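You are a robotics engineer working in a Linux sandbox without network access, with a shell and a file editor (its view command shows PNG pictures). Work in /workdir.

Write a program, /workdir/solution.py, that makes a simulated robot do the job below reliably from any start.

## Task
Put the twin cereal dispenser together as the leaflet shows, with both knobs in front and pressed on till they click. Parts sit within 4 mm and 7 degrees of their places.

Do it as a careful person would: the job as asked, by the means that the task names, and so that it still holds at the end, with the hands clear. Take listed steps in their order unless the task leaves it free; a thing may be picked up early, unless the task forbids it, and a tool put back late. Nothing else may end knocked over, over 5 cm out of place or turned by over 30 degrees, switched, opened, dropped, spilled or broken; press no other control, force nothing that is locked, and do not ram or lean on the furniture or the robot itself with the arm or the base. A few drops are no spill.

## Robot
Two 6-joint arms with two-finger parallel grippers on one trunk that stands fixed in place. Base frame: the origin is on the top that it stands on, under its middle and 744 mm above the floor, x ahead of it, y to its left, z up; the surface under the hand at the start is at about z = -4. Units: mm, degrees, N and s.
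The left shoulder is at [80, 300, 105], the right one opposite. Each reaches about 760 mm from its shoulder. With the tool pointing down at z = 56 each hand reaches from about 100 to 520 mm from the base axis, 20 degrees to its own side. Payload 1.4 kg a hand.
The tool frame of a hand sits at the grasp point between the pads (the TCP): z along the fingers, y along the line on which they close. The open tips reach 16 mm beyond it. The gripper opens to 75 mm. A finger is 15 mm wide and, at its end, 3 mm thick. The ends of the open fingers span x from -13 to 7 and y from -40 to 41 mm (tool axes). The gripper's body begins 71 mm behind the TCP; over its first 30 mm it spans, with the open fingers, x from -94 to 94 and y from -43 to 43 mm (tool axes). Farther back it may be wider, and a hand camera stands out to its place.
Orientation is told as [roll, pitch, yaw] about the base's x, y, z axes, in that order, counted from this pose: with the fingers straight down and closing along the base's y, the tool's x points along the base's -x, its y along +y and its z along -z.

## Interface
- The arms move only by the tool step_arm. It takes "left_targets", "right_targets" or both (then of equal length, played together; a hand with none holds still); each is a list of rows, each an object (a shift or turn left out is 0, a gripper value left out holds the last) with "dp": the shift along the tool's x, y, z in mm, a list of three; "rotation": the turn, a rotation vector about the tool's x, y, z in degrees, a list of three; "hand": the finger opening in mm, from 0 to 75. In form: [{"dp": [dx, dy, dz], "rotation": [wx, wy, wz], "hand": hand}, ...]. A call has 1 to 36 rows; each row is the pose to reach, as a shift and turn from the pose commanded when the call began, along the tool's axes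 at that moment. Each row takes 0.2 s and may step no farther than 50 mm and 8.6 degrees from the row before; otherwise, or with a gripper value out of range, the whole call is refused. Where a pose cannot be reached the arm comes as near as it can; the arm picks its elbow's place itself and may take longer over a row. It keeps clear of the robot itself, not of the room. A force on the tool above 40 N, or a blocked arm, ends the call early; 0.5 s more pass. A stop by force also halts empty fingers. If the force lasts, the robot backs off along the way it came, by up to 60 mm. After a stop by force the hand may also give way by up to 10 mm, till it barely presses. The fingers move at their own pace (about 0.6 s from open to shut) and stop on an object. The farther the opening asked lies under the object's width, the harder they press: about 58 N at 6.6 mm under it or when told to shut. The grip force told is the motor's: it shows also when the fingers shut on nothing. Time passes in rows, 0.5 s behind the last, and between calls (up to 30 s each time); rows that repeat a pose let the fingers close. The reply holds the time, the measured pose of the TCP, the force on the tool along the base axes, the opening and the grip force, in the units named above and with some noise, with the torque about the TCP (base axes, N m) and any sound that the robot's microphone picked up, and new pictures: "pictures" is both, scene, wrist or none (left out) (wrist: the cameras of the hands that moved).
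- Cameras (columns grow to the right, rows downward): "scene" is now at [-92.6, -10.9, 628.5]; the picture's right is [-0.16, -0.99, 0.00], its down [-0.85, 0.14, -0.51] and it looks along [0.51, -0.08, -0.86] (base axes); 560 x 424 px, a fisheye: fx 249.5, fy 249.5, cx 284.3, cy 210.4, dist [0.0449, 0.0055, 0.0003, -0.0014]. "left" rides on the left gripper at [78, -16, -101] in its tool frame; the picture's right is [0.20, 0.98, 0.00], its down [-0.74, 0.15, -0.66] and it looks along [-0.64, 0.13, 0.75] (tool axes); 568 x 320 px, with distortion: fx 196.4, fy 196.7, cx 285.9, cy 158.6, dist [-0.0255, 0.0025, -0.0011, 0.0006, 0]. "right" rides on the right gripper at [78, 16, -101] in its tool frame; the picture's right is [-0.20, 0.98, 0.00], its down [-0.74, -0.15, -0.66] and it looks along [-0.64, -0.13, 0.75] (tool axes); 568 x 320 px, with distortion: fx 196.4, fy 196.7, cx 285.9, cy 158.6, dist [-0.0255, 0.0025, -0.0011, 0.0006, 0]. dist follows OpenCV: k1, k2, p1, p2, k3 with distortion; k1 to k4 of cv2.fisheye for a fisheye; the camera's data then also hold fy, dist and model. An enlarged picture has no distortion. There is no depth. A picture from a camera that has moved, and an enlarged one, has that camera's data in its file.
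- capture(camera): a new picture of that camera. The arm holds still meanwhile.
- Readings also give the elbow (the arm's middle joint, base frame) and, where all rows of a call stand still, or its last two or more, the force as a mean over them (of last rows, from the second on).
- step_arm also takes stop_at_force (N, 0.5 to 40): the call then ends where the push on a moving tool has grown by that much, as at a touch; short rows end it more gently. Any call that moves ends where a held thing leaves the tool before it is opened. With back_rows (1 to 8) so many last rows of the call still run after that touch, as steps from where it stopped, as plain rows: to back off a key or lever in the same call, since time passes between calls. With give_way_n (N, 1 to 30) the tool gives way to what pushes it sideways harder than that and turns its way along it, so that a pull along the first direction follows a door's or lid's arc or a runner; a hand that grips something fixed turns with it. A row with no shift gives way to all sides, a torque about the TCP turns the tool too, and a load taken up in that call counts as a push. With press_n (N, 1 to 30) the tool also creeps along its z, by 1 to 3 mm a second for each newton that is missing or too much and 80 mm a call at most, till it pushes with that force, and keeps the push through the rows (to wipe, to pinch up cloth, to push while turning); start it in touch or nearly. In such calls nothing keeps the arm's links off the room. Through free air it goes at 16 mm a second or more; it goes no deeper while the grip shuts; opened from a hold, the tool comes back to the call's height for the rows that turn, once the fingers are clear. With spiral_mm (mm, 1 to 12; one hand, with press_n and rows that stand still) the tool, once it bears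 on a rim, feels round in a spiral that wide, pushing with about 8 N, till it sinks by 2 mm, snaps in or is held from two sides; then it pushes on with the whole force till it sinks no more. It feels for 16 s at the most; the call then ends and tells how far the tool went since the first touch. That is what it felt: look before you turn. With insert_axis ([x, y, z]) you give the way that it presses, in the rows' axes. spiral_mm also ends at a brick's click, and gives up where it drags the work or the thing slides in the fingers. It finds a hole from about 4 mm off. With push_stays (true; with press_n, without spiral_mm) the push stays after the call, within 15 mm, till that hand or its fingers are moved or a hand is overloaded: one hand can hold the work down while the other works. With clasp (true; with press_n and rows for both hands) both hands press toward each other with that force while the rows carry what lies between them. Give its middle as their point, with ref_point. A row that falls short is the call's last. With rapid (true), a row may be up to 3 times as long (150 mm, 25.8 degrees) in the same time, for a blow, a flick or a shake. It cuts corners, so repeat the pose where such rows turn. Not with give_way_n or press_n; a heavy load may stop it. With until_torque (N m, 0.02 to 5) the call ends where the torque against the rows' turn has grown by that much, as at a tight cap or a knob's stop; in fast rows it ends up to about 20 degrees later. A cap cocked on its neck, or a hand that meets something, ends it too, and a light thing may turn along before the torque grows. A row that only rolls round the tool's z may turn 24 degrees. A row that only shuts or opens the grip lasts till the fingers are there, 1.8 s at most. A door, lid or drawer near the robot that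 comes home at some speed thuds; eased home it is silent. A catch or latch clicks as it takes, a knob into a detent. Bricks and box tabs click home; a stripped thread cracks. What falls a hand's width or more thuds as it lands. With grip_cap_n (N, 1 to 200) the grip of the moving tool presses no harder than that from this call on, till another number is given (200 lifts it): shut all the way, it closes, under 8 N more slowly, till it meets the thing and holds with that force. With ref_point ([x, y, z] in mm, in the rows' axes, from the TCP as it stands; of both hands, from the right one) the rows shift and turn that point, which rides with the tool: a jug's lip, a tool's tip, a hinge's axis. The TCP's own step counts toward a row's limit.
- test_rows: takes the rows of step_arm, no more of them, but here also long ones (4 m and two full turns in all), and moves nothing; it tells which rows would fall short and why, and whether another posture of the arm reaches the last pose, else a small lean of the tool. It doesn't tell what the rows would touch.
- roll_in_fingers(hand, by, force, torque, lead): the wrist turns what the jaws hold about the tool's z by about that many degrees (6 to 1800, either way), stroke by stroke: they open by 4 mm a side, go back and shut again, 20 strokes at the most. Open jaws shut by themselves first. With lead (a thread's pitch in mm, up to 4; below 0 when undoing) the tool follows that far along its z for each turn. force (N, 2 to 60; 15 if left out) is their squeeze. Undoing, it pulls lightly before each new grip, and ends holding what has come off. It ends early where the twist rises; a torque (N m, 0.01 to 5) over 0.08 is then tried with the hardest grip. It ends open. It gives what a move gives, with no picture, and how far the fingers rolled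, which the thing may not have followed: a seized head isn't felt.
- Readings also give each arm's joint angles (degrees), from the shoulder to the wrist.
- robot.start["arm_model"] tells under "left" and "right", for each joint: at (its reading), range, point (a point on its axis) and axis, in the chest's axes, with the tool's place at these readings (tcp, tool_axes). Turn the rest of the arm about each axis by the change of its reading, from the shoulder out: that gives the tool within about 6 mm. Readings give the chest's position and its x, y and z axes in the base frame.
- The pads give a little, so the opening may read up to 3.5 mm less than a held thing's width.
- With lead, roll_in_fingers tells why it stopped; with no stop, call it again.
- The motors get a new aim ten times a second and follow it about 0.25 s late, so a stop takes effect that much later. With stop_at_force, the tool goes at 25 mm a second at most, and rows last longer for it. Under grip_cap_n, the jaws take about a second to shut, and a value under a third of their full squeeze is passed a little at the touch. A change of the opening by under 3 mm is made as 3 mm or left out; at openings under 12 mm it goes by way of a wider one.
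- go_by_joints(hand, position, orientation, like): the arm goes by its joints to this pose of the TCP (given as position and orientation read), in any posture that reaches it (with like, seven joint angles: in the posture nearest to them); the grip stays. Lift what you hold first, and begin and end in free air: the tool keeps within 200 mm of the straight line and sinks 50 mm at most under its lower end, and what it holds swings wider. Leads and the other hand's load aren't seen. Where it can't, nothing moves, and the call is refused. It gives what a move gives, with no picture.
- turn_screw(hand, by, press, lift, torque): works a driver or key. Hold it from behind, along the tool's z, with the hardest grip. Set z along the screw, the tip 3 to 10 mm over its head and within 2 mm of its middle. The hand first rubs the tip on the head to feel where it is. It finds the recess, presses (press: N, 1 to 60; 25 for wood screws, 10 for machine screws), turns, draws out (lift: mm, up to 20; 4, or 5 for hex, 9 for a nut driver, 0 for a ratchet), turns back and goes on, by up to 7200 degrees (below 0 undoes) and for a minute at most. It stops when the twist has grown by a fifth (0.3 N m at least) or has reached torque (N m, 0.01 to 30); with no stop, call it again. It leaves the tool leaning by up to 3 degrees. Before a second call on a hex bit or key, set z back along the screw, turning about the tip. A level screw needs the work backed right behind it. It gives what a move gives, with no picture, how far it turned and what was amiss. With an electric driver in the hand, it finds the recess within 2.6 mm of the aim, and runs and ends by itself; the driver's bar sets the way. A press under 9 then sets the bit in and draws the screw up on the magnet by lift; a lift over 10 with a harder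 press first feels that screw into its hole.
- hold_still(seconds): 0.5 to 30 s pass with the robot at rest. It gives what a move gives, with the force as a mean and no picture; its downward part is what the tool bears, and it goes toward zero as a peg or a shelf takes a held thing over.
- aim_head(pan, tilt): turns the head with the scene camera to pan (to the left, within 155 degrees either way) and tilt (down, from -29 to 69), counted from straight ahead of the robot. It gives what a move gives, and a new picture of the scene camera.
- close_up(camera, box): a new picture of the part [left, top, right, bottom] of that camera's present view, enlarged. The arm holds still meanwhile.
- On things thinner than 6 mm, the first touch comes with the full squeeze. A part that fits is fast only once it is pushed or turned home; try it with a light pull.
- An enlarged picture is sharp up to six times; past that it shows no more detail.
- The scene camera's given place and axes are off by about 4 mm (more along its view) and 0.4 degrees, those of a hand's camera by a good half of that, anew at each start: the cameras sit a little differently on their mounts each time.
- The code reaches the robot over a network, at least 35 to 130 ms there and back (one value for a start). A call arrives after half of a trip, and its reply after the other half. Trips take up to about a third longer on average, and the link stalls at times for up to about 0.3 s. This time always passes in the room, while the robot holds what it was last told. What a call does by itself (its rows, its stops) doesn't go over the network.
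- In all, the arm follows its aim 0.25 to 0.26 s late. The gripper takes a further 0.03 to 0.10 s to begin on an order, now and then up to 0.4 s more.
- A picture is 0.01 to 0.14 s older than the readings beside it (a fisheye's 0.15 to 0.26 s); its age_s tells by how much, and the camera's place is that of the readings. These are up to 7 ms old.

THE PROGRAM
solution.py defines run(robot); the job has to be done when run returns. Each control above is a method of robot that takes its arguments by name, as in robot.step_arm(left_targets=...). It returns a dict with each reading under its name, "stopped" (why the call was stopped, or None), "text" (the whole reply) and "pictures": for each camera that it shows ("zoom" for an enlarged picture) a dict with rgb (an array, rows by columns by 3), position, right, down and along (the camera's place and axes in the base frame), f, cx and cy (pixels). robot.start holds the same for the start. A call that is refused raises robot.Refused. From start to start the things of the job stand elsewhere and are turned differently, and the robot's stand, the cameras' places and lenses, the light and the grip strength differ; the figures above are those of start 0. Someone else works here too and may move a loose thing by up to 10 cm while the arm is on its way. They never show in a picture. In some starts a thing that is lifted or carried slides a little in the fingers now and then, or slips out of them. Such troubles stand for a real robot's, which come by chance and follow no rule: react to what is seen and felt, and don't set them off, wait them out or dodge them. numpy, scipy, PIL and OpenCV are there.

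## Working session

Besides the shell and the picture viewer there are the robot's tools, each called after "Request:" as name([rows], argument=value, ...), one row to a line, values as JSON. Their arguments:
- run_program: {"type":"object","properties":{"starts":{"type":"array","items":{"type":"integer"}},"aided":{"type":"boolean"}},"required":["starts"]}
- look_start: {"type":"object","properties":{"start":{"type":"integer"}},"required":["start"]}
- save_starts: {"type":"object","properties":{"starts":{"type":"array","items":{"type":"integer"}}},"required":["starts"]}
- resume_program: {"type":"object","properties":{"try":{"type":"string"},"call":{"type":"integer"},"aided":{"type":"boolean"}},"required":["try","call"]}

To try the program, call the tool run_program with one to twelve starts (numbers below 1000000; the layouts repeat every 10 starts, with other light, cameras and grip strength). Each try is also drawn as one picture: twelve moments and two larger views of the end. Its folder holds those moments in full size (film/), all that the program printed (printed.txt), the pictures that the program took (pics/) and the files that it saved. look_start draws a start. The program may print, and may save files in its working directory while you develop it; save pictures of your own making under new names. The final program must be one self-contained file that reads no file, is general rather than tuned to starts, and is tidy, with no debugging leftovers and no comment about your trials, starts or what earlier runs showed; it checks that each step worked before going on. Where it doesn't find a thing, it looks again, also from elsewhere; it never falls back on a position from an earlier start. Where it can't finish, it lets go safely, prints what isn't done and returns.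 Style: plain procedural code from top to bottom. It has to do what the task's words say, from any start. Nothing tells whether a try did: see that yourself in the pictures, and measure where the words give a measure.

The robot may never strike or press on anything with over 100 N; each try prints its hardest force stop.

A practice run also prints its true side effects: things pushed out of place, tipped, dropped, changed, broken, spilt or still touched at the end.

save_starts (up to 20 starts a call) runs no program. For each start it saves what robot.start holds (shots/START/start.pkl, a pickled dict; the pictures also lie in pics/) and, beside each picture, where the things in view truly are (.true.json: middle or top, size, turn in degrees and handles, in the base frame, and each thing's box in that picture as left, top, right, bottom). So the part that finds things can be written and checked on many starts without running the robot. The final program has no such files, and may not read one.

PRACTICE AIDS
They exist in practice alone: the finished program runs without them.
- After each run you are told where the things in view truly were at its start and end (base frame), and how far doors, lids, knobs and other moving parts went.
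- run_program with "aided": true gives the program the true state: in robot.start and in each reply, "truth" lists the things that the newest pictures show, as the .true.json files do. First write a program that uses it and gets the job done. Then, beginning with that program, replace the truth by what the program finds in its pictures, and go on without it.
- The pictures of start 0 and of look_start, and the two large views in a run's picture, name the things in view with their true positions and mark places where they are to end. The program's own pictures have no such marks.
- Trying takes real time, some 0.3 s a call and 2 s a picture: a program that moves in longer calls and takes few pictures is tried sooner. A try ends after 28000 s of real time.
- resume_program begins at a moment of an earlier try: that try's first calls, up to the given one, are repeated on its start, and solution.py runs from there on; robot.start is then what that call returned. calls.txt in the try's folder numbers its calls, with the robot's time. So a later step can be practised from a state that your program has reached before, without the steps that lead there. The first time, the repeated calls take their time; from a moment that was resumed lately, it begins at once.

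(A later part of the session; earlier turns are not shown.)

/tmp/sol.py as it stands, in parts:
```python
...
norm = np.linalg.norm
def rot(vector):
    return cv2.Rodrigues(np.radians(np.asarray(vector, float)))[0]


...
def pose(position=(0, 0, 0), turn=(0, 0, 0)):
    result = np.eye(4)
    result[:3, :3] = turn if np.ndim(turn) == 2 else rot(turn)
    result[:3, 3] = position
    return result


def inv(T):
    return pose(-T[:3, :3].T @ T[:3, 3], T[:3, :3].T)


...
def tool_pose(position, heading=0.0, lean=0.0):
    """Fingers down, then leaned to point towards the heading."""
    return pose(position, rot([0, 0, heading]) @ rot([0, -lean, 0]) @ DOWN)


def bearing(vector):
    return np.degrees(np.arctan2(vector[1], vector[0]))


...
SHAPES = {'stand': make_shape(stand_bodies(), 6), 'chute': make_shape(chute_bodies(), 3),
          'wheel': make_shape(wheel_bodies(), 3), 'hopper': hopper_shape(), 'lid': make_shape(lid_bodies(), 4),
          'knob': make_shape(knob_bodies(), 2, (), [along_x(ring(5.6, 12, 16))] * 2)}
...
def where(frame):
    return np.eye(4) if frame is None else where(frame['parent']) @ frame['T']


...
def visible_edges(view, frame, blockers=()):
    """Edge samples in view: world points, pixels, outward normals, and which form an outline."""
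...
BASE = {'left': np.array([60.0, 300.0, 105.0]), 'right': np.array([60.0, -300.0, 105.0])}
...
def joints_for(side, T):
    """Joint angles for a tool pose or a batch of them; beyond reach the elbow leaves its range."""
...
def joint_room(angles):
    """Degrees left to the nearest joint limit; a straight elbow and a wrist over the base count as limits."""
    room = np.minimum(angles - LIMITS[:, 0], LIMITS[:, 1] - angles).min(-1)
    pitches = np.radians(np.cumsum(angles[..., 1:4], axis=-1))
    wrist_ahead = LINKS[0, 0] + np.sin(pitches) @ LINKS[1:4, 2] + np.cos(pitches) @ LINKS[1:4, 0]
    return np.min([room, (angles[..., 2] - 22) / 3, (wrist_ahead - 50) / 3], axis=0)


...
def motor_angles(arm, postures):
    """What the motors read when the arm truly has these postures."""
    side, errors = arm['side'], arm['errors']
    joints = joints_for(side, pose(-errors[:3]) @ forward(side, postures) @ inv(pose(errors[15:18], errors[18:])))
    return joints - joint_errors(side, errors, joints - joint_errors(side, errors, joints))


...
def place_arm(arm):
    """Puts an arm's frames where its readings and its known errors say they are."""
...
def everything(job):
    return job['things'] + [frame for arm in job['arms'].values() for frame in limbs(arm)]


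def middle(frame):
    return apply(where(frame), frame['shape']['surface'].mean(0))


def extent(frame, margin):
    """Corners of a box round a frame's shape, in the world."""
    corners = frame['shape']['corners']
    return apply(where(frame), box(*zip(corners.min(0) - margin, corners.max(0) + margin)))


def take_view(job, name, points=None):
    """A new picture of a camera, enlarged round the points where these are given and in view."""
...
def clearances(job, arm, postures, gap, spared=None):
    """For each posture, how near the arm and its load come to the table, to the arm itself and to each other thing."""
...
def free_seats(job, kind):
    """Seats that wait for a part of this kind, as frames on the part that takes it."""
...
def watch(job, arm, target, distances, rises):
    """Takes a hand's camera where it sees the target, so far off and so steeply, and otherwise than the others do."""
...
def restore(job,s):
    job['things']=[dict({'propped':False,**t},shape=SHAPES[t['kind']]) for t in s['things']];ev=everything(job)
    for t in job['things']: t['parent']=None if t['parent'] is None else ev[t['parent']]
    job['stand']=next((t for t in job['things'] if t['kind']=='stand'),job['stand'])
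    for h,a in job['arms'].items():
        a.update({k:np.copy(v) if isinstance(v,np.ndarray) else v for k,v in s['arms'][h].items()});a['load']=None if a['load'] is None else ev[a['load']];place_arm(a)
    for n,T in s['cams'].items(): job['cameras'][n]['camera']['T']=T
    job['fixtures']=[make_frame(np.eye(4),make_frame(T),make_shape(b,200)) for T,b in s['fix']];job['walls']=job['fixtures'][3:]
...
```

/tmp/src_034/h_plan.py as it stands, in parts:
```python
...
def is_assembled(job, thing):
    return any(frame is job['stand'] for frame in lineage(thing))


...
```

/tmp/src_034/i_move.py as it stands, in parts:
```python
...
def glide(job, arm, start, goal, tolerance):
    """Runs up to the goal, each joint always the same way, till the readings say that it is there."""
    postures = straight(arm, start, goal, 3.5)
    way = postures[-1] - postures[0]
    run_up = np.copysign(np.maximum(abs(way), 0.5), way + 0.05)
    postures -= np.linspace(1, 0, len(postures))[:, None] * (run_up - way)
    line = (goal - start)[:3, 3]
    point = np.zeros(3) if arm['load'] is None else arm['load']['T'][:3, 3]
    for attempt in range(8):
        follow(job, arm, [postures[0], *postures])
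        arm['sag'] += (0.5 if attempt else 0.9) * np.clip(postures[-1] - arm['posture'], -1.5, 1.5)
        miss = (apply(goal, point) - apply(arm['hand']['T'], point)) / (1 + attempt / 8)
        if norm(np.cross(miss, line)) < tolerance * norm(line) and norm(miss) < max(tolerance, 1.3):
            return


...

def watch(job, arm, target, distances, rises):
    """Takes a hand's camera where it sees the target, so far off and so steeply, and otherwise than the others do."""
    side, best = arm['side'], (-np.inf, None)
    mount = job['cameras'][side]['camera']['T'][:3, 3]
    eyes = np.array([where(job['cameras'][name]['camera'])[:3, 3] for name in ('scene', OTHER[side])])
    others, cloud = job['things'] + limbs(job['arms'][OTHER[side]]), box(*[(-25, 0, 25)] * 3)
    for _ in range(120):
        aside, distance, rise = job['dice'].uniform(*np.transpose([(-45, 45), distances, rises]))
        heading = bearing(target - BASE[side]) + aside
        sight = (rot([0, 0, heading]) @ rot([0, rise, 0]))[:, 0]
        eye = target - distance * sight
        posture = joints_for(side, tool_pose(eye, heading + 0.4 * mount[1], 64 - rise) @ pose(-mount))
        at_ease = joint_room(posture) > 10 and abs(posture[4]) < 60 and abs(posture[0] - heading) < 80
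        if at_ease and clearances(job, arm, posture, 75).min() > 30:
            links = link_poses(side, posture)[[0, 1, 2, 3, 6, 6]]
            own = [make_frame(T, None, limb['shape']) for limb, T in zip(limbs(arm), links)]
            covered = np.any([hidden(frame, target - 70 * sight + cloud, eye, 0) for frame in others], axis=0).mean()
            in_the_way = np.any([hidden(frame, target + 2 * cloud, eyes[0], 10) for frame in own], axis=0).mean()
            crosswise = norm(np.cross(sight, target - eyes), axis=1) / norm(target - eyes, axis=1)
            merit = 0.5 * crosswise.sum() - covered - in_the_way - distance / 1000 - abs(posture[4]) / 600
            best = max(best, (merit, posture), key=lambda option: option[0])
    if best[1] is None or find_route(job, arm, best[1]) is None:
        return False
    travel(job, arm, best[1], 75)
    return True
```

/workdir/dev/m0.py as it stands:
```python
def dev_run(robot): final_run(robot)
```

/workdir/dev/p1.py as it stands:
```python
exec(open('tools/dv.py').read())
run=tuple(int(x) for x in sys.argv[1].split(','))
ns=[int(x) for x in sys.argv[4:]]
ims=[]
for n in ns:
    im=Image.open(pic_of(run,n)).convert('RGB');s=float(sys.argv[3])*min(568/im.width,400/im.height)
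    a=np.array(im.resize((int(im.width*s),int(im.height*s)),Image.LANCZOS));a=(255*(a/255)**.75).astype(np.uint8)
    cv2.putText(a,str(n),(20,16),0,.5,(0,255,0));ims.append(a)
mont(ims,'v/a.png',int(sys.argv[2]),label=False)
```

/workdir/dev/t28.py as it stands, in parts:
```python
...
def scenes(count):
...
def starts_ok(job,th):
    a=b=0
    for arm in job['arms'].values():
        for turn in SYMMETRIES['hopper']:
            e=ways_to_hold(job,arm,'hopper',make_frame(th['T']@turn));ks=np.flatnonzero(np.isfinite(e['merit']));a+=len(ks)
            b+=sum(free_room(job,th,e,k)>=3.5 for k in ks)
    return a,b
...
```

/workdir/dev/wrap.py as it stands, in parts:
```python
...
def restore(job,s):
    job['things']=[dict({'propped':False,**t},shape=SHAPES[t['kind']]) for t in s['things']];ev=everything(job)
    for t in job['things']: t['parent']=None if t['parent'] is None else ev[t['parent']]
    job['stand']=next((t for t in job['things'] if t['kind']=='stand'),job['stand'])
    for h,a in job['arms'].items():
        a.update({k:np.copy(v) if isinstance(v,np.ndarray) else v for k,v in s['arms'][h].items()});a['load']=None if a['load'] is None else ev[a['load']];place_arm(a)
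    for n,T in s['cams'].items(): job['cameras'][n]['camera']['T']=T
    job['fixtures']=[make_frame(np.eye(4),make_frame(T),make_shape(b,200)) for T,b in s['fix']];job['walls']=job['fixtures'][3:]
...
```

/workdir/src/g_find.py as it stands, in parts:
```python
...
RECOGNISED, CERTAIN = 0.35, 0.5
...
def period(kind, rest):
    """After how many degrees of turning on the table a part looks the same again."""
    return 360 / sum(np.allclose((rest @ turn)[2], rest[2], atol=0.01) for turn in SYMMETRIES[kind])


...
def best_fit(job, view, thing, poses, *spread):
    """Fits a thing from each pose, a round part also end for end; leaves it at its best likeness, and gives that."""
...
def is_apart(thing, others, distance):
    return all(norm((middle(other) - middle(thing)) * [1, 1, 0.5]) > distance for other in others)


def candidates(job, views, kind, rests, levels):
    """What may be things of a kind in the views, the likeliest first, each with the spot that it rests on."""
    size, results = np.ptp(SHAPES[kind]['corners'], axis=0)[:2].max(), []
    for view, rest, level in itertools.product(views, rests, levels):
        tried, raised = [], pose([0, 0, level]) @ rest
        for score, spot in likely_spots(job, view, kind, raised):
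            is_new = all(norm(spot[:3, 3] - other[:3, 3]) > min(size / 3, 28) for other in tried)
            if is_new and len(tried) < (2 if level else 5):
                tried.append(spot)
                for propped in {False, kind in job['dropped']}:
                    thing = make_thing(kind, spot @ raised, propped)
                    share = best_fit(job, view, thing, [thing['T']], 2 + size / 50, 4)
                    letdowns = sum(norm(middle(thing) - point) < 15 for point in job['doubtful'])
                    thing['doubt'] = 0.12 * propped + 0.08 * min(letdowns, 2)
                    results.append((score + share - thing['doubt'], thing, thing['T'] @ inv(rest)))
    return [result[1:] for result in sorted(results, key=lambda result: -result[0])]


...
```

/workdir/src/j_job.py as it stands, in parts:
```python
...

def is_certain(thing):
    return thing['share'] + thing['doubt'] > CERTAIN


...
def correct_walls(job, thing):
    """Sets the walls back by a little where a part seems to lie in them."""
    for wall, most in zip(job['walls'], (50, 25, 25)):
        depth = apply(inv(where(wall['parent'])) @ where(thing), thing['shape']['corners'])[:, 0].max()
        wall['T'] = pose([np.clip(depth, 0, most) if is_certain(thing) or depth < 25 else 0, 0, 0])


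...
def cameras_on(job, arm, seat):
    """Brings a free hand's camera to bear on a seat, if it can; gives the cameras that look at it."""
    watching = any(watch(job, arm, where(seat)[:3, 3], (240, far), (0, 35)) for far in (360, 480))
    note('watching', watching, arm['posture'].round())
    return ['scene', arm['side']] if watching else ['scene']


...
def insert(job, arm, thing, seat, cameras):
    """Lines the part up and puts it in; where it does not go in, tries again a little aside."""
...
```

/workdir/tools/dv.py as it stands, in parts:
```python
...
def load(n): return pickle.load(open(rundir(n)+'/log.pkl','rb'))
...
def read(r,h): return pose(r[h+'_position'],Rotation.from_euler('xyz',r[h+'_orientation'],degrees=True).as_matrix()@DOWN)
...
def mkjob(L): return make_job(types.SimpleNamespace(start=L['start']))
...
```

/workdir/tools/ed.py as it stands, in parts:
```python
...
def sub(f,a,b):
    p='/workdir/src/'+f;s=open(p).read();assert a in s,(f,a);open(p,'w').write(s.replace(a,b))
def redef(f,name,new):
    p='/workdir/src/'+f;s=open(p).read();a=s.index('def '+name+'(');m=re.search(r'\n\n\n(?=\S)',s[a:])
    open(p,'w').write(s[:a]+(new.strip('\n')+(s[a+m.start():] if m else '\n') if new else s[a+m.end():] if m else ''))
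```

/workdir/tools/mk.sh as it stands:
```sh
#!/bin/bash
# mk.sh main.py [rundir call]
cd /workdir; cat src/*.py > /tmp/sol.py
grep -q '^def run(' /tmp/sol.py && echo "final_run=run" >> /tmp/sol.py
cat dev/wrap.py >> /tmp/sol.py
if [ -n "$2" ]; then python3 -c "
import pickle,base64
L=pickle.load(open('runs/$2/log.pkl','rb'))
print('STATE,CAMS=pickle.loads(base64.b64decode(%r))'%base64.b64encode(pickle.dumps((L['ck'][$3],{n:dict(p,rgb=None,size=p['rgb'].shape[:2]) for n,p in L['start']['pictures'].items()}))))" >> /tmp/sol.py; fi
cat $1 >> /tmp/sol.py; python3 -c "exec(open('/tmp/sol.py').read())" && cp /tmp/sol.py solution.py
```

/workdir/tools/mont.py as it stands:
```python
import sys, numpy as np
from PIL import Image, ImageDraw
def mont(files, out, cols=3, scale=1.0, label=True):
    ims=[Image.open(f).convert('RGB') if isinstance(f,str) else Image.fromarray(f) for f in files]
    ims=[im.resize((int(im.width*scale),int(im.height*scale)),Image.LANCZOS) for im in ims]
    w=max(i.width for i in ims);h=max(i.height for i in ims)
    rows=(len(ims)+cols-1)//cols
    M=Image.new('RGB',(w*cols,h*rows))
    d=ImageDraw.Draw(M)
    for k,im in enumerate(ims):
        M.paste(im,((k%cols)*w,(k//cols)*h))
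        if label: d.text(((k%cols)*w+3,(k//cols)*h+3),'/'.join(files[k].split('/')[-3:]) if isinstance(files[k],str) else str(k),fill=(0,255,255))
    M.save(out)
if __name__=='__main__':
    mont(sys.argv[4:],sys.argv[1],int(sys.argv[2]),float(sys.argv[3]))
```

View /workdir/v/a.png

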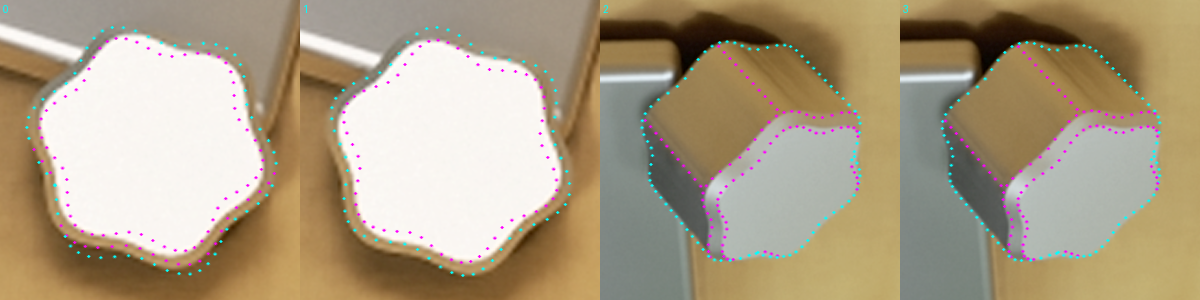

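```bash
cd /workdir; python3 - <<'E'
import sys
sys.path.insert(0,'tools')
from ed import *
redef('g_find.py','search','''
def check_closely(job, name, thing, spot, rests):
    """Fits a candidate to an enlarged picture in each way that it may rest; a dropped knob may lean any way."""
    kind, view = thing['kind'], take_view(job, name, extent(thing, 12))
    poses = [spot @ pose(turn=[0, 0, heading]) @ rest for rest in rests
             for heading in np.arange(0, period(kind, rest), 30 if kind == 'knob' else 90)]
    options = [(thing, poses)]
    if kind == 'knob' and kind in job['dropped']:
        leanings = [pose(middle(thing) + [0, 0, 4], turn) for turn in Rotation.random(80, job['dice']).as_matrix()]
        options.append((dict(thing, propped=True), leanings))
    for option, poses in options:
        share = best_fit(job, view, option, poses, *((7, 2, 8) if kind == 'stand' else (4, 6)))
        option.update(view=view, likeness=share, share=share - doubt_about(job, option))
    return max((option for option, _ in options), key=lambda option: option['share'])


def search(job, views, name, kind, count, rests, levels=(0,)):
    """Up to so many things of a kind that the views show, each checked in an enlarged picture."""
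    apart, checked, found = np.ptp(SHAPES[kind]['corners'], axis=0)[:2].max() / 2 + 15, [], []
    for thing, spot in candidates(job, views, kind, rests, levels):
        certain = [other for other in checked if other['share'] > CERTAIN]
        if len(certain) >= count or len(checked) >= 8:
            break
        if is_apart(thing, job['things'] + certain, apart) and is_apart(thing, checked, 6):
            checked.append(check_closely(job, name, thing, spot, rests))
    for thing in sorted(checked, key=lambda thing: -thing['share']):
        if thing['share'] > RECOGNISED and is_apart(thing, found, apart):
            found.append(thing)
    return found[:count]
''')
sub('g_find.py','''                    letdowns = sum(norm(middle(thing) - point) < 15 for point in job['doubtful'])
                    thing['doubt'] = 0.12 * propped + 0.08 * min(letdowns, 2)
                    results.append((score + share - thing['doubt'], thing, thing['T'] @ inv(rest)))''','''                    results.append((score + share - doubt_about(job, thing), thing, thing['T'] @ inv(rest)))''')
sub('g_find.py','''def candidates(job''','''def doubt_about(job, thing):
    """How much better a thing has to fit as it lies propped, or lies where a find has come to nothing before."""
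    letdowns = sum(norm(middle(thing) - point) < 15 for point in job['doubtful'])
    return 0.12 * thing['propped'] + 0.08 * min(letdowns, 2)


def candidates(job''')
redef('j_job.py','is_certain','')
sub('j_job.py',"if is_certain(thing) or depth < 25","if thing['likeness'] > CERTAIN or depth < 25")
E
grep -n "\['doubt'\]" src/g_find.py src/j_job.py src/h_plan.py; sed -i "s/{'propped':False,\*\*t}/{'propped':False,'likeness':.6,**t}/" dev/wrap.py
cat > dev/t36.py <<'E'
__name__='x';exec(open('dev/t28.py').read())
tot=bad=fixed=0
for s,job,th in scenes(12):
    a,b=starts_ok(job,th);tot+=1
    if not b:
        bad+=1;j=dict(job,things=[f for f in job['things'] if f is th or is_assembled(job,f)]);c=starts_ok(j,th)[1];fixed+=c>0
print(tot,bad,fixed)
E
python3 dev/t36.py; grep -h -B8 'watching False' runs/02[458]*/notes.txt | grep -E 'plan|watching' | sed 's/  */ /g'; grep -h -E 'plan|watching' runs/02[458]*/notes.txt | grep -B1 'watching False' | grep plan| sed 's/  */ /g'
```

```text
96 19 0
442 514s plan knob right 9.19 40.00 [ 269. -184.] [345. 122. 140.]
455 550s watching False [ -1. -41. 88. 51. -1. -0.]
678 580s plan knob right 9.56 37.50 [ 266. -184.] [341. 122. 141.]
691 617s watching False [ 1. -41. 88. 51. 1. 0.]
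574 591s plan knob right 12.72 45.00 [ 391. -330.] [320. 35. 141.]
587 626s watching False [ -0. -41. 87. 51. 0. -0.]
814 584s plan knob right 5.75 35.00 [ 270. -188.] [349. 117. 141.]
826 616s watching False [ -0. -41. 87. 51. -0. 0.]
1182 771s plan knob right 7.96 40.00 [ 270. -182.] [345. 124. 140.]
1195 804s watching False [ -0. -40. 87. 51. -0. -0.]
442 514s plan knob right 9.19 40.00 [ 269. -184.] [345. 122. 140.]
678 580s plan knob right 9.56 37.50 [ 266. -184.] [341. 122. 141.]
574 591s plan knob right 12.72 45.00 [ 391. -330.] [320. 35. 141.]
814 584s plan knob right 5.75 35.00 [ 270. -188.] [349. 117. 141.]
1182 771s plan knob right 7.96 40.00 [ 270. -182.] [345. 124. 140.]
```

```bash
cd /workdir; cat > dev/t37.py <<'E'
exec(open('tools/dv.py').read())
def travel(job,arm,goal,gap=None):
    arm['angles']=motor_angles(arm,goal);arm['gap']=75;place_arm(arm)
for run,n in (((24,219),455),((24,229),691),((25,221),587),((25,249),826),((28,259),1195)):
    L=load(run);job=mkjob(L);f=[f for f in L['fits'] if f['n']>n][0];row=[]
    for d,r in (((240,480),(0,35)),((240,480),(0,65)),((200,480),(20,65)),((240,600),(0,35))):
        c=[]
        for k in range(4):
            restore(job,f['before']);th=job['arms']['right']['load'];seat=free_seats(job,'knob')[0]
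            ok=watch(job,job['arms']['left'],where(seat)[:3,3],d,r)
            c.append(len(visible_edges(job['cameras']['left'],th,everything(job))[0]) if ok else -1)
        row.append(c)
    print(run,row)
E
python3 dev/t37.py
```

```text
(24, 219) [[-1, -1, -1, -1], [-1, -1, -1, -1], [-1, -1, -1, -1], [-1, -1, -1, -1]]
(24, 229) [[-1, -1, -1, -1], [-1, -1, -1, -1], [-1, -1, -1, -1], [-1, -1, -1, -1]]
(25, 221) [[72, 88, -1, -1], [-1, -1, 106, -1], [-1, -1, -1, -1], [-1, -1, -1, -1]]
(25, 249) [[-1, -1, -1, -1], [-1, -1, -1, -1], [-1, -1, -1, -1], [-1, -1, -1, -1]]
(28, 259) [[-1, -1, -1, -1], [-1, -1, -1, -1], [-1, -1, -1, -1], [-1, -1, -1, -1]]
```

```bash
cd /workdir; cat > dev/t38.py <<'E'
exec(open('tools/dv.py').read())
for run,n in (((24,219),455),((25,221),587),((28,259),1195)):
    L=load(run);job=mkjob(L);f=[f for f in L['fits'] if f['n']>n][0]
    restore(job,f['before']);th=job['arms']['right']['load'];target=where(free_seats(job,'knob')[0])[:3,3];side='left';arm=job['arms'][side]
    mount=job['cameras'][side]['camera']['T'][:3,3];good=[];ease=0
    for _ in range(2500):
        aside,distance,rise,skew=job['dice'].uniform((-100,200,0,-30),(100,520,70,30))
        heading = bearing(target - BASE[side]) + aside
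        sight = (rot([0, 0, heading]) @ rot([0, rise, 0]))[:, 0];eye = target - distance * sight
        posture = joints_for(side, tool_pose(eye, heading+skew + 0.4 * mount[1], 64 - rise) @ pose(-mount))
        if joint_room(posture) > 10 and abs(posture[4]) < 60 and abs(posture[0] - heading) < 80:
            ease+=1
            if clearances(job, arm, posture, 75).min() > 30:
                arm['angles']=motor_angles(arm,posture);arm['gap']=75;place_arm(arm)
                good.append((aside,distance,rise,skew,len(visible_edges(job['cameras']['left'],th,everything(job))[0])))
    G=np.array(good);print(run,ease,len(G));print(np.percentile(G,[0,10,50,90,100],axis=0).T.round(0))
    print((abs(G[:,3])<6).sum(), G[abs(G[:,3])<6][:8].round(0))
E
python3 dev/t38.py | sed 's/\.00//g; s/  */ /g'
```

```text
(24, 219) 153 0Traceback (most recent call last):
  File "/workdir/dev/t38.py", line 16, in <module>
    G=np.array(good);print(run,ease,len(G));print(np.percentile(G,[0,10,50,90,100],axis=0).T.round(0))
                                                  ~~~~~~~~~~~~~^^^^^^^^^^^^^^^^^^^^^^^^^^^
    return _quantile_unchecked(
        a, q, axis, out, overwrite_input, method, keepdims, weights)
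    return _ureduce(a,
                    func=_quantile_ureduce_func,
    ...<5 lines>...
                    overwrite_input=overwrite_input,
                    method=method)
    r = func(a, **kwargs)
    result = _quantile(arr,
                       quantiles=q,
    ...<2 lines>...
                       out=out,
                       weights=wgt)
    slices_having_nans = np.isnan(arr[-1, ...])
                                  ~~~^^^^^^^^^
IndexError: index -1 is out of bounds for axis 0 with size 0
```

```bash
cd /workdir; cat > dev/t38.py <<'E'
exec(open('tools/dv.py').read())
for run,n in (((24,219),455),((25,221),587),((28,259),1195)):
    L=load(run);job=mkjob(L);f=[f for f in L['fits'] if f['n']>n][0]
    restore(job,f['before']);th=job['arms']['right']['load'];target=where(free_seats(job,'knob')[0])[:3,3];side='left';arm=job['arms'][side]
    print('scene edges',[len(visible_edges(job['cameras']['scene'],th,everything(job))[0])])
    mount=job['cameras'][side]['camera']['T'][:3,3];good=[];ease=0
    for _ in range(6000):
        aside,distance,rise,skew,dip=job['dice'].uniform((-100,160,0,-40,-25),(60,520,85,40,25))
        heading = bearing(target - BASE[side]) + aside
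        sight = (rot([0, 0, heading]) @ rot([0, rise, 0]))[:, 0];eye = target - distance * sight
        posture = joints_for(side, tool_pose(eye, heading+skew + 0.4 * mount[1], 64 - rise+dip) @ pose(-mount))
        if joint_room(posture) > 10 and abs(posture[4]) < 60 and abs(posture[0] - heading) < 120:
            ease+=1
            if clearances(job, arm, posture, 75).min() > 30:
                arm['angles']=motor_angles(arm,posture);arm['gap']=75;place_arm(arm)
                good.append((aside,distance,rise,skew,dip,len(visible_edges(job['cameras']['left'],th,everything(job))[0])))
    G=np.array(good);G=G[G[:,-1]>50];print(run,ease,len(G));print(np.percentile(G,[0,10,50,90,100],axis=0).T.round(0))
E
python3 dev/t38.py 2>&1| sed 's/\.00//g; s/  */ /g' | head -30
```

```text
scene edges [0]
(24, 219) 638 11
[[-40 -35 -24 17 20]
 [265 288 345 358 374]
 [ 5 5 13 23 26]
 [-31 -21 24 38 39]
 [-22 -10 1 13 20]
 [ 55 65 77 133 139]]
scene edges [0]
(25, 221) 749 22
[[-57 -50 -38 -12 -7]
 [219 237 303 358 385]
 [ 5 12 20 28 36]
 [ 16 23 30 38 40]
 [-13 -8 1 12 13]
 [ 59 61 88 118 122]]
scene edges [0]
(28, 259) 631 11
[[-48 -47 -33 -18 17]
 [265 270 319 356 358]
 [ 5 5 15 27 27]
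 [-21 22 32 38 39]
 [-22 -6 1 7 10]
 [ 55 58 73 109 126]]
```

```bash
cd /workdir; python3 - <<'E'
import sys
sys.path.insert(0,'tools')
from ed import *
sub('i_move.py','''def watch(job, arm, target, distances, rises):
    """Takes a hand's camera where it sees the target, so far off and so steeply, and otherwise than the others do."""
''','''def watch(job, arm, target, distances, rises, squint=0):
    """Takes a hand's camera where it sees the target, so far off and so steeply, and otherwise than the others do.

    The camera may look past the target by up to the squint.
    """
''')
sub('i_move.py','''        eye = target - distance * sight
''','''        eye = target - distance * sight
        heading += job['dice'].uniform(-squint, squint)
''')
sub('j_job.py','''    watching = any(watch(job, arm, where(seat)[:3, 3], (240, far), (0, 35)) for far in (360, 480))
''','''    watching = any(watch(job, arm, where(seat)[:3, 3], (240, far), (0, 35), squint)
                   for squint in (0, 30, 40, 45) for far in (360, 480))
''')
E
python3 - <<'E'
s=open('/workdir/dev/t37.py').read()
s=s.replace("for d,r in (((240,480),(0,35)),((240,480),(0,65)),((200,480),(20,65)),((240,600),(0,35))):","for _ in (0,):").replace("range(4)","range(8)").replace("watch(job,job['arms']['left'],where(seat)[:3,3],d,r)","len(cameras_on(job,job['arms']['left'],seat))>1")
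open('/workdir/dev/t37.py','w').write('note=lambda *a:0\n'+s)
E
python3 dev/t37.py
```

```text
(24, 219) [[79, 70, 68, 75, 82, 76, 76, 67]]
(24, 229) [[78, 65, 68, 70, 65, 62, 58, 80]]
(25, 221) [[53, 91, 114, 51, 67, 101, 109, 60]]
(25, 249) [[80, 146, 62, 84, 107, 83, 91, 77]]
(28, 259) [[77, 66, 66, 74, 84, 85, 67, 65]]
```

```bash
cd /workdir; cat > dev/p2.py <<'E'
import sys
rows=[l.split() for l in open('runs/%s/calls.txt'%sys.argv[1])]
s=''
for r in rows:
    if r and r[0].isdigit() and float(sys.argv[2])<=float(r[1])<=float(sys.argv[3]):
        c={'step_arm':'s','close_up':'z','capture':'c','test_rows':'','hold_still':'H','go_by_joints':'G'}.get(r[3],r[3])
        s+=(' %s:'%r[0] if c and c in 'zc' and s[-1:] not in 'zc' else '')+c
print(s)
E
python3 dev/p2.py 034_start301 760 1200
```

```text
s 644:zzzzs 649:cs 651:cs 653:css 656:css 659:cssss 664:czzss 669:czzss 674:czzs 678:czzss 683:czzss 688:czzs 692:czzss 697:czzsssss 705:czzs 709:czzss 714:czzsss 720:czzsssss 728:czzs 732:czzss 737:czzs 741:czzs 745:czzss 750:czzssss 757:czzs 761:czzss 766:czzs 770:czzs 774:czzss 779:czzs 783:czzs 787:czzsH 792:zss 817:csssssssss 827:zzzzzzzs 836:cs 838:cs 840:cs 842:css 845:cssss 850:czzsss 856:czzss 861:czzs 865:czzss 870:czzss 875:czzssss 882:czzss 887:czzsss 893:czzs 897:czzss 902:czzs 906:czzs 910:czzss 915:czzsssss 923:czzs 927:czzs 931:czzssss 938:czzs 942:czzsss 948:czzssss 955:zzzss 960:cs 962:cs 964:css 967:css
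```

```bash
cd /workdir; python3 dev/p1.py 34,301 3 0.75 674 675 676 678 679 680 787 788 789 942 943 944
```

```text
(no output)
```

View /workdir/v/a.png

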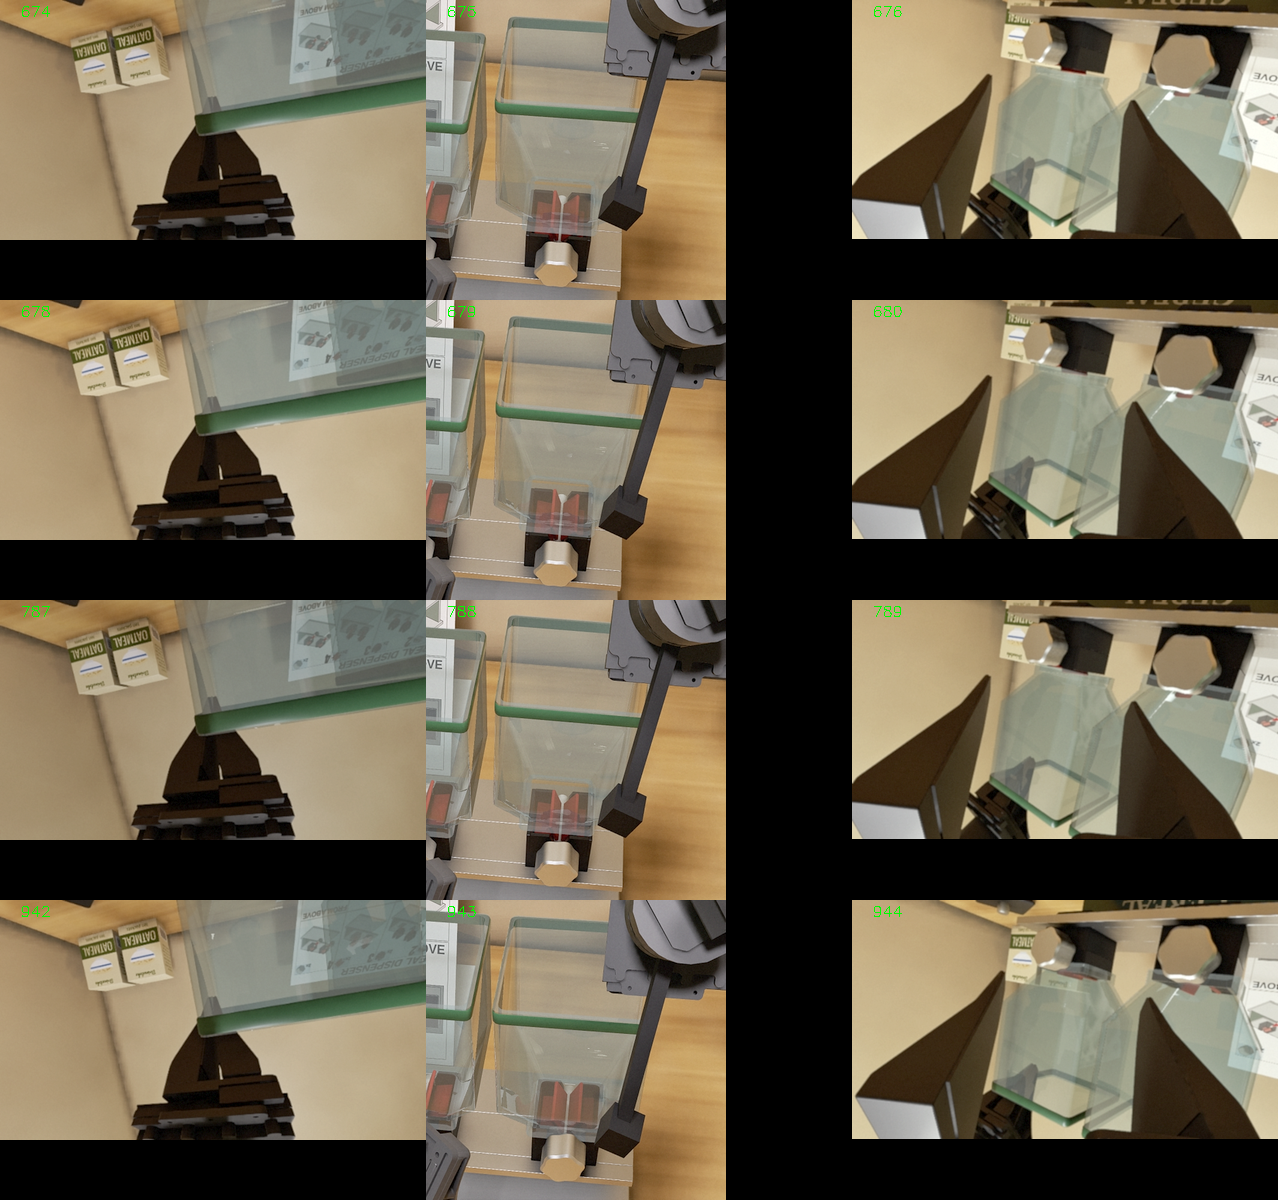

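```bash
cd /workdir; tools/mk.sh dev/m0.py
```

```text
(no output)
```

Request:
run_program(starts=[301,548,259,601,603,604,608,609,614], aided=true)

```text
start 301: the program ran to its end; ended at 1268 s after 1042 calls; force stops 0; side effects: none; picture: runs/037_start301/film.png
truly, at the start (base frame, mm): dispenser stand middle [370.0, 101.0, 54.0], turned -86.0 degrees; dispenser chute middle [172.0, 202.0, 29.0], turned -105.0 degrees; paddle wheel middle [248.0, 323.0, 19.0], turned -106.0 degrees; cereal hopper middle [398.0, 322.0, 73.0], turned -88.0 degrees; hopper lid middle [380.0, 520.0, 14.0], turned -95.0 degrees; dispenser chute middle [226.0, -50.0, 29.0], turned -79.0 degrees; paddle wheel middle [269.0, -184.0, 19.0], turned -116.0 degrees; cereal hopper middle [451.0, -122.0, 73.0], turned -84.0 degrees; hopper lid middle [517.0, -274.0, 14.0], turned -57.0 degrees; dispenser knob middle [128.0, 442.0, 14.0], turned -88.0 degrees; dispenser knob middle [393.0, -330.0, 14.0], turned -89.0 degrees; cereal dispenser leaflet middle [634.0, 403.0, 131.0], turned -87.0 degrees; oatmeal box middle [733.0, -233.0, 83.0], turned -88.0 degrees; oatmeal box middle [739.0, -383.0, 83.0], turned -88.0 degrees
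truly, at the end (base frame, mm): dispenser stand middle [370.0, 101.0, 54.0], turned -86.0 degrees; dispenser chute middle [359.0, 165.0, 124.0], turned -86.0 degrees; paddle wheel middle [353.0, 165.0, 138.0], turned -86.0 degrees; cereal hopper middle [360.0, 165.0, 222.0], turned -86.0 degrees; hopper lid middle [360.0, 165.0, 306.0], turned -86.0 degrees; dispenser chute middle [367.0, 37.0, 124.0], turned -86.0 degrees; paddle wheel middle [361.0, 36.0, 138.0], turned -86.0 degrees; cereal hopper middle [367.0, 37.0, 222.0], turned -86.0 degrees; hopper lid middle [367.0, 38.0, 306.0], turned -86.0 degrees; dispenser knob middle [313.0, 163.0, 138.0], turned -86.0 degrees; dispenser knob middle [321.0, 34.0, 138.0], turned -86.0 degrees
Trying again: a knob is not where it was.
Trying again: the right arm stopped: stopped in row 4 (right hand): the held thing left the tool; the commanded pose is now the measured one.
Trying again: the right arm stopped: stopped in row 14 (right hand): the held thing left the tool; the commanded pose is now the measured one.

start 548: the program ran to its end; ended at 1228 s after 908 calls; force stops 0; side effects: none; picture: runs/037_start548/film.png
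truly, at the start (base frame, mm): dispenser stand middle [380.0, 36.0, 53.0], turned -100.0 degrees; dispenser chute middle [357.0, 251.0, 27.0], turned -123.0 degrees; paddle wheel middle [225.0, 333.0, 17.0], turned -94.0 degrees; cereal hopper middle [497.0, 258.0, 71.0], turned -111.0 degrees; hopper lid middle [533.0, 425.0, 13.0], turned -94.0 degrees; dispenser chute middle [323.0, -166.0, 27.0], turned -121.0 degrees; paddle wheel middle [138.0, -113.0, 17.0], turned -115.0 degrees; cereal hopper middle [463.0, -211.0, 71.0], turned -108.0 degrees; hopper lid middle [286.0, -360.0, 13.0], turned -132.0 degrees; dispenser knob middle [425.0, 466.0, 13.0], turned -68.0 degrees; dispenser knob middle [233.0, -224.0, 13.0], turned -77.0 degrees; oatmeal box middle [623.0, -393.0, 81.0], turned -105.0 degrees; oatmeal box middle [584.0, -538.0, 81.0], turned -105.0 degrees
truly, at the end (base frame, mm): dispenser stand middle [380.0, 36.0, 53.0], turned -100.0 degrees; dispenser chute middle [384.0, 101.0, 122.0], turned -100.0 degrees; paddle wheel middle [377.0, 102.0, 136.0], turned -102.0 degrees; cereal hopper middle [384.0, 100.0, 220.0], turned -100.0 degrees; hopper lid middle [384.0, 101.0, 305.0], turned -101.0 degrees; dispenser chute middle [361.0, -26.0, 122.0], turned -99.0 degrees; paddle wheel middle [355.0, -24.0, 136.0], turned -99.0 degrees; cereal hopper middle [362.0, -25.0, 220.0], turned -99.0 degrees; hopper lid middle [362.0, -25.0, 305.0], turned -99.0 degrees; dispenser knob middle [338.0, 110.0, 136.0], turned -102.0 degrees; dispenser knob middle [316.0, -18.0, 136.0], turned -99.0 degrees
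Trying again: a chute is not where it was.
Trying again: a knob is not where it was.
56 28s WRONG knob [233.0, -224.0, 13.0] [349.35 637.83   0.     0.     0.    10.88]

start 259: the program ran to its end; ended at 1291 s after 1259 calls; force stops 0; side effects: none; picture: runs/037_start259/film.png
truly, at the start (base frame, mm): dispenser stand middle [391.0, 188.0, 48.0], turned -86.0 degrees; dispenser chute middle [161.0, 310.0, 23.0], turned -84.0 degrees; paddle wheel middle [223.0, 415.0, 12.0], turned -69.0 degrees; cereal hopper middle [377.0, 408.0, 67.0], turned -78.0 degrees; hopper lid middle [364.0, 608.0, 8.0], turned -128.0 degrees; dispenser chute middle [127.0, 39.0, 23.0], turned -61.0 degrees; paddle wheel middle [192.0, -97.0, 12.0], turned -89.0 degrees; cereal hopper middle [387.0, -34.0, 67.0], turned -85.0 degrees; hopper lid middle [365.0, -169.0, 8.0], turned -91.0 degrees; dispenser knob middle [188.0, 527.0, 8.0], turned -56.0 degrees; dispenser knob middle [266.0, -185.0, 8.0], turned -67.0 degrees; oatmeal box middle [694.0, -302.0, 77.0], turned -87.0 degrees; oatmeal box middle [685.0, -152.0, 77.0], turned -87.0 degrees; cereal dispenser leaflet middle [589.0, 461.0, 124.0], turned -81.0 degrees
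truly, at the end (base frame, mm): dispenser stand middle [391.0, 188.0, 48.0], turned -86.0 degrees; dispenser chute middle [379.0, 252.0, 118.0], turned -87.0 degrees; paddle wheel middle [373.0, 251.0, 132.0], turned -88.0 degrees; cereal hopper middle [379.0, 252.0, 216.0], turned -87.0 degrees; hopper lid middle [380.0, 253.0, 300.0], turned -87.0 degrees; dispenser chute middle [388.0, 124.0, 118.0], turned -86.0 degrees; paddle wheel middle [381.0, 124.0, 132.0], turned -85.0 degrees; cereal hopper middle [388.0, 124.0, 216.0], turned -86.0 degrees; hopper lid middle [388.0, 124.0, 300.0], turned -86.0 degrees; dispenser knob middle [333.0, 250.0, 132.0], turned -88.0 degrees; dispenser knob middle [342.0, 120.0, 132.0], turned -85.0 degrees
Trying again: the fingers did not get hold of the chute.

start 601: the program ran to its end; ended at 1701 s after 2039 calls; force stops 0; side effects: none; picture: runs/037_start601/film.png
truly, at the start (base frame, mm): dispenser stand middle [370.0, 101.0, 54.0], turned -86.0 degrees; dispenser chute middle [172.0, 202.0, 28.0], turned -105.0 degrees; paddle wheel middle [248.0, 323.0, 18.0], turned -106.0 degrees; cereal hopper middle [398.0, 322.0, 72.0], turned -88.0 degrees; hopper lid middle [380.0, 520.0, 14.0], turned -95.0 degrees; dispenser chute middle [226.0, -50.0, 28.0], turned -79.0 degrees; paddle wheel middle [269.0, -184.0, 18.0], turned -116.0 degrees; cereal hopper middle [451.0, -122.0, 72.0], turned -84.0 degrees; hopper lid middle [517.0, -274.0, 14.0], turned -57.0 degrees; dispenser knob middle [128.0, 442.0, 14.0], turned -88.0 degrees; dispenser knob middle [393.0, -330.0, 14.0], turned -89.0 degrees; cereal dispenser leaflet middle [634.0, 403.0, 130.0], turned -87.0 degrees; oatmeal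 box middle [733.0, -233.0, 82.0], turned -88.0 degrees; oatmeal box middle [739.0, -383.0, 82.0], turned -88.0 degrees
truly, at the end (base frame, mm): dispenser stand middle [370.0, 101.0, 54.0], turned -86.0 degrees; dispenser chute middle [359.0, 165.0, 123.0], turned -87.0 degrees; paddle wheel middle [352.0, 164.0, 137.0], turned -88.0 degrees; cereal hopper middle [359.0, 165.0, 221.0], turned -87.0 degrees; hopper lid middle [359.0, 165.0, 306.0], turned -88.0 degrees; dispenser chute middle [367.0, 37.0, 123.0], turned -86.0 degrees; paddle wheel middle [361.0, 36.0, 137.0], turned -86.0 degrees; cereal hopper middle [368.0, 37.0, 221.0], turned -86.0 degrees; hopper lid middle [367.0, 38.0, 306.0], turned -86.0 degrees; dispenser knob middle [313.0, 162.0, 137.0], turned -88.0 degrees; dispenser knob middle [321.0, 34.0, 137.0], turned -86.0 degrees
Trying again: the left arm stopped: out of reach.
Trying again: a knob is not where it was.
Trying again: the left arm stopped: stopped in row 20 (left hand): the held thing left the tool; the commanded pose is now the measured one.
Trying again: something is in the way of the right arm.
Trying again: a knob lay so that no hand could take it.
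Trying again: the knob is not to be seen in the hand.

start 603: the program ran to its end; ended at 63 s after 44 calls; force stops 0; side effects: none; picture: runs/037_start603/film.png
truly, at the start (base frame, mm): dispenser stand middle [412.0, 86.0, 49.0], turned -93.0 degrees; dispenser chute middle [219.0, 258.0, 23.0], turned -70.0 degrees; cereal hopper middle [428.0, 330.0, 67.0], turned -82.0 degrees; hopper lid middle [411.0, 514.0, 9.0], turned -100.0 degrees; dispenser chute middle [185.0, -42.0, 23.0], turned -92.0 degrees; paddle wheel middle [247.0, -131.0, 13.0], turned -61.0 degrees; cereal hopper middle [390.0, -141.0, 67.0], turned -97.0 degrees; hopper lid middle [440.0, -295.0, 9.0], turned -115.0 degrees; dispenser knob middle [315.0, 370.0, 9.0], turned -84.0 degrees; dispenser knob middle [319.0, -311.0, 9.0], turned -67.0 degrees; cereal dispenser leaflet middle [657.0, 467.0, 125.0], turned -94.0 degrees; oatmeal box middle [704.0, -270.0, 77.0], turned -91.0 degrees; oatmeal box middle [702.0, -420.0, 77.0], turned -91.0 degrees
truly, at the end (base frame, mm): dispenser stand middle [412.0, 86.0, 49.0], turned -93.0 degrees; dispenser chute middle [219.0, 258.0, 23.0], turned -70.0 degrees; paddle wheel middle [206.0, 374.0, 13.0], turned -62.0 degrees; cereal hopper middle [428.0, 330.0, 67.0], turned -82.0 degrees; hopper lid middle [411.0, 514.0, 9.0], turned -100.0 degrees; dispenser chute middle [185.0, -42.0, 23.0], turned -92.0 degrees; paddle wheel middle [247.0, -131.0, 13.0], turned -61.0 degrees; cereal hopper middle [390.0, -141.0, 67.0], turned -97.0 degrees; hopper lid middle [440.0, -295.0, 9.0], turned -115.0 degrees; dispenser knob middle [315.0, 370.0, 9.0], turned -84.0 degrees; dispenser knob middle [319.0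, -311.0, 9.0], turned -67.0 degrees
44 26s EXC Traceback (most recent call last):
  File "solution.py", line 1814, in run
    try: dev_run(robot)
         ~~~~~~~^^^^^^^
  File "solution.py", line 1825, in dev_run
    def dev_run(robot): final_run(robot)
                        ~~~~~~~~~^^^^^^^
  File "solution.py", line 1739, in run
    get_ready(job)
    ~~~~~~~~~^^^^^
  File "solution.py", line 1453, in get_ready
    vs_truth(job)
    ~~~~~~~~^^^^^
  File "solution.py", line 1809, in vs_truth
    n=t['name'].split()[-1];G=pose(t['centre'][:2]+[RESTS[n][0][2,3]],[0,0,t['yaw']+90])@pose([9.4 if n=='wheel' else 0,0,0])
                                                    ~~~~~^^^
KeyError: 'leaflet'

start 604: the simulator could not run this start; take another

start 608: the program ran to its end; ended at 1227 s after 932 calls; force stops 0; side effects: none; picture: runs/037_start608/film.png
truly, at the start (base frame, mm): dispenser stand middle [380.0, 36.0, 48.0], turned -100.0 degrees; dispenser chute middle [357.0, 251.0, 23.0], turned -123.0 degrees; paddle wheel middle [225.0, 333.0, 12.0], turned -94.0 degrees; cereal hopper middle [497.0, 258.0, 67.0], turned -111.0 degrees; hopper lid middle [533.0, 425.0, 8.0], turned -94.0 degrees; dispenser chute middle [323.0, -166.0, 23.0], turned -121.0 degrees; paddle wheel middle [138.0, -113.0, 12.0], turned -115.0 degrees; cereal hopper middle [463.0, -211.0, 67.0], turned -108.0 degrees; hopper lid middle [286.0, -360.0, 8.0], turned -132.0 degrees; dispenser knob middle [425.0, 466.0, 8.0], turned -68.0 degrees; dispenser knob middle [233.0, -224.0, 8.0], turned -77.0 degrees; oatmeal box middle [623.0, -393.0, 77.0], turned -105.0 degrees; oatmeal box middle [584.0, -538.0, 77.0], turned -105.0 degrees
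truly, at the end (base frame, mm): dispenser stand middle [380.0, 36.0, 48.0], turned -100.0 degrees; dispenser chute middle [384.0, 101.0, 118.0], turned -100.0 degrees; paddle wheel middle [378.0, 102.0, 132.0], turned -100.0 degrees; cereal hopper middle [385.0, 101.0, 216.0], turned -100.0 degrees; hopper lid middle [384.0, 102.0, 300.0], turned -100.0 degrees; dispenser chute middle [361.0, -25.0, 118.0], turned -100.0 degrees; paddle wheel middle [356.0, -24.0, 132.0], turned -100.0 degrees; cereal hopper middle [362.0, -25.0, 216.0], turned -100.0 degrees; hopper lid middle [362.0, -24.0, 300.0], turned -100.0 degrees; dispenser knob middle [339.0, 110.0, 132.0], turned -100.0 degrees; dispenser knob middle [316.0, -16.0, 132.0], turned -100.0 degrees
Trying again: the right arm stopped: stopped in row 12 (right hand): the held thing left the tool; the commanded pose is now the measured one.
Trying again: the right arm stopped: stopped in row 6 (right hand): the held thing left the tool; the commanded pose is now the measured one.

start 609: the simulator could not run this start; take another

start 614: the simulator could not run this start; take another
```

```bash
cd /workdir && python3 tools/final.py && cp dev/final.py solution.py && wc solution.py && awk 'length>120' solution.py | wc -l; python3 -m pyflakes solution.py 2>&1 | head; grep -n -i 'truth\|pickle\|open(\|debug\|trial\|start [0-9]\|notes' solution.py | head -20; cat tools/final.py
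```

```text
 1744 10945 85244 solution.py
0
python3.13: No module named pyflakes
import glob,re
s='\n\n\n'.join(open(f).read().strip('\n') for f in sorted(glob.glob('/workdir/src/*.py')))+'\n'
s=''.join(l for l in s.splitlines(True) if not re.match(r'\s*(note|checkpoint|vs_truth)\(',l))
exec(compile(s,'solution.py','exec'),{})
open('/workdir/dev/final.py','w').write(s)
```

```bash
cd /workdir && cat tools/n.sh; ls; ls runs 2>/dev/null | tail -20
```

```text
#!/bin/bash
cut -c1-170 /workdir/runs/$1*/notes.txt | sed 's/  */ /g;s/\[ /[/g' | grep -v "${2:-zzzz}"
dev
pics
runs
shots
solution.py
src
start0
tools
v
035_start410
035_start411
035_start412
035_start415
035_start416
035_start417
035_start418
035_start419
036_start418
036_start508
036_start518
036_start528
036_start538
036_start548
037_start259
037_start301
037_start548
037_start601
037_start603
037_start608
```

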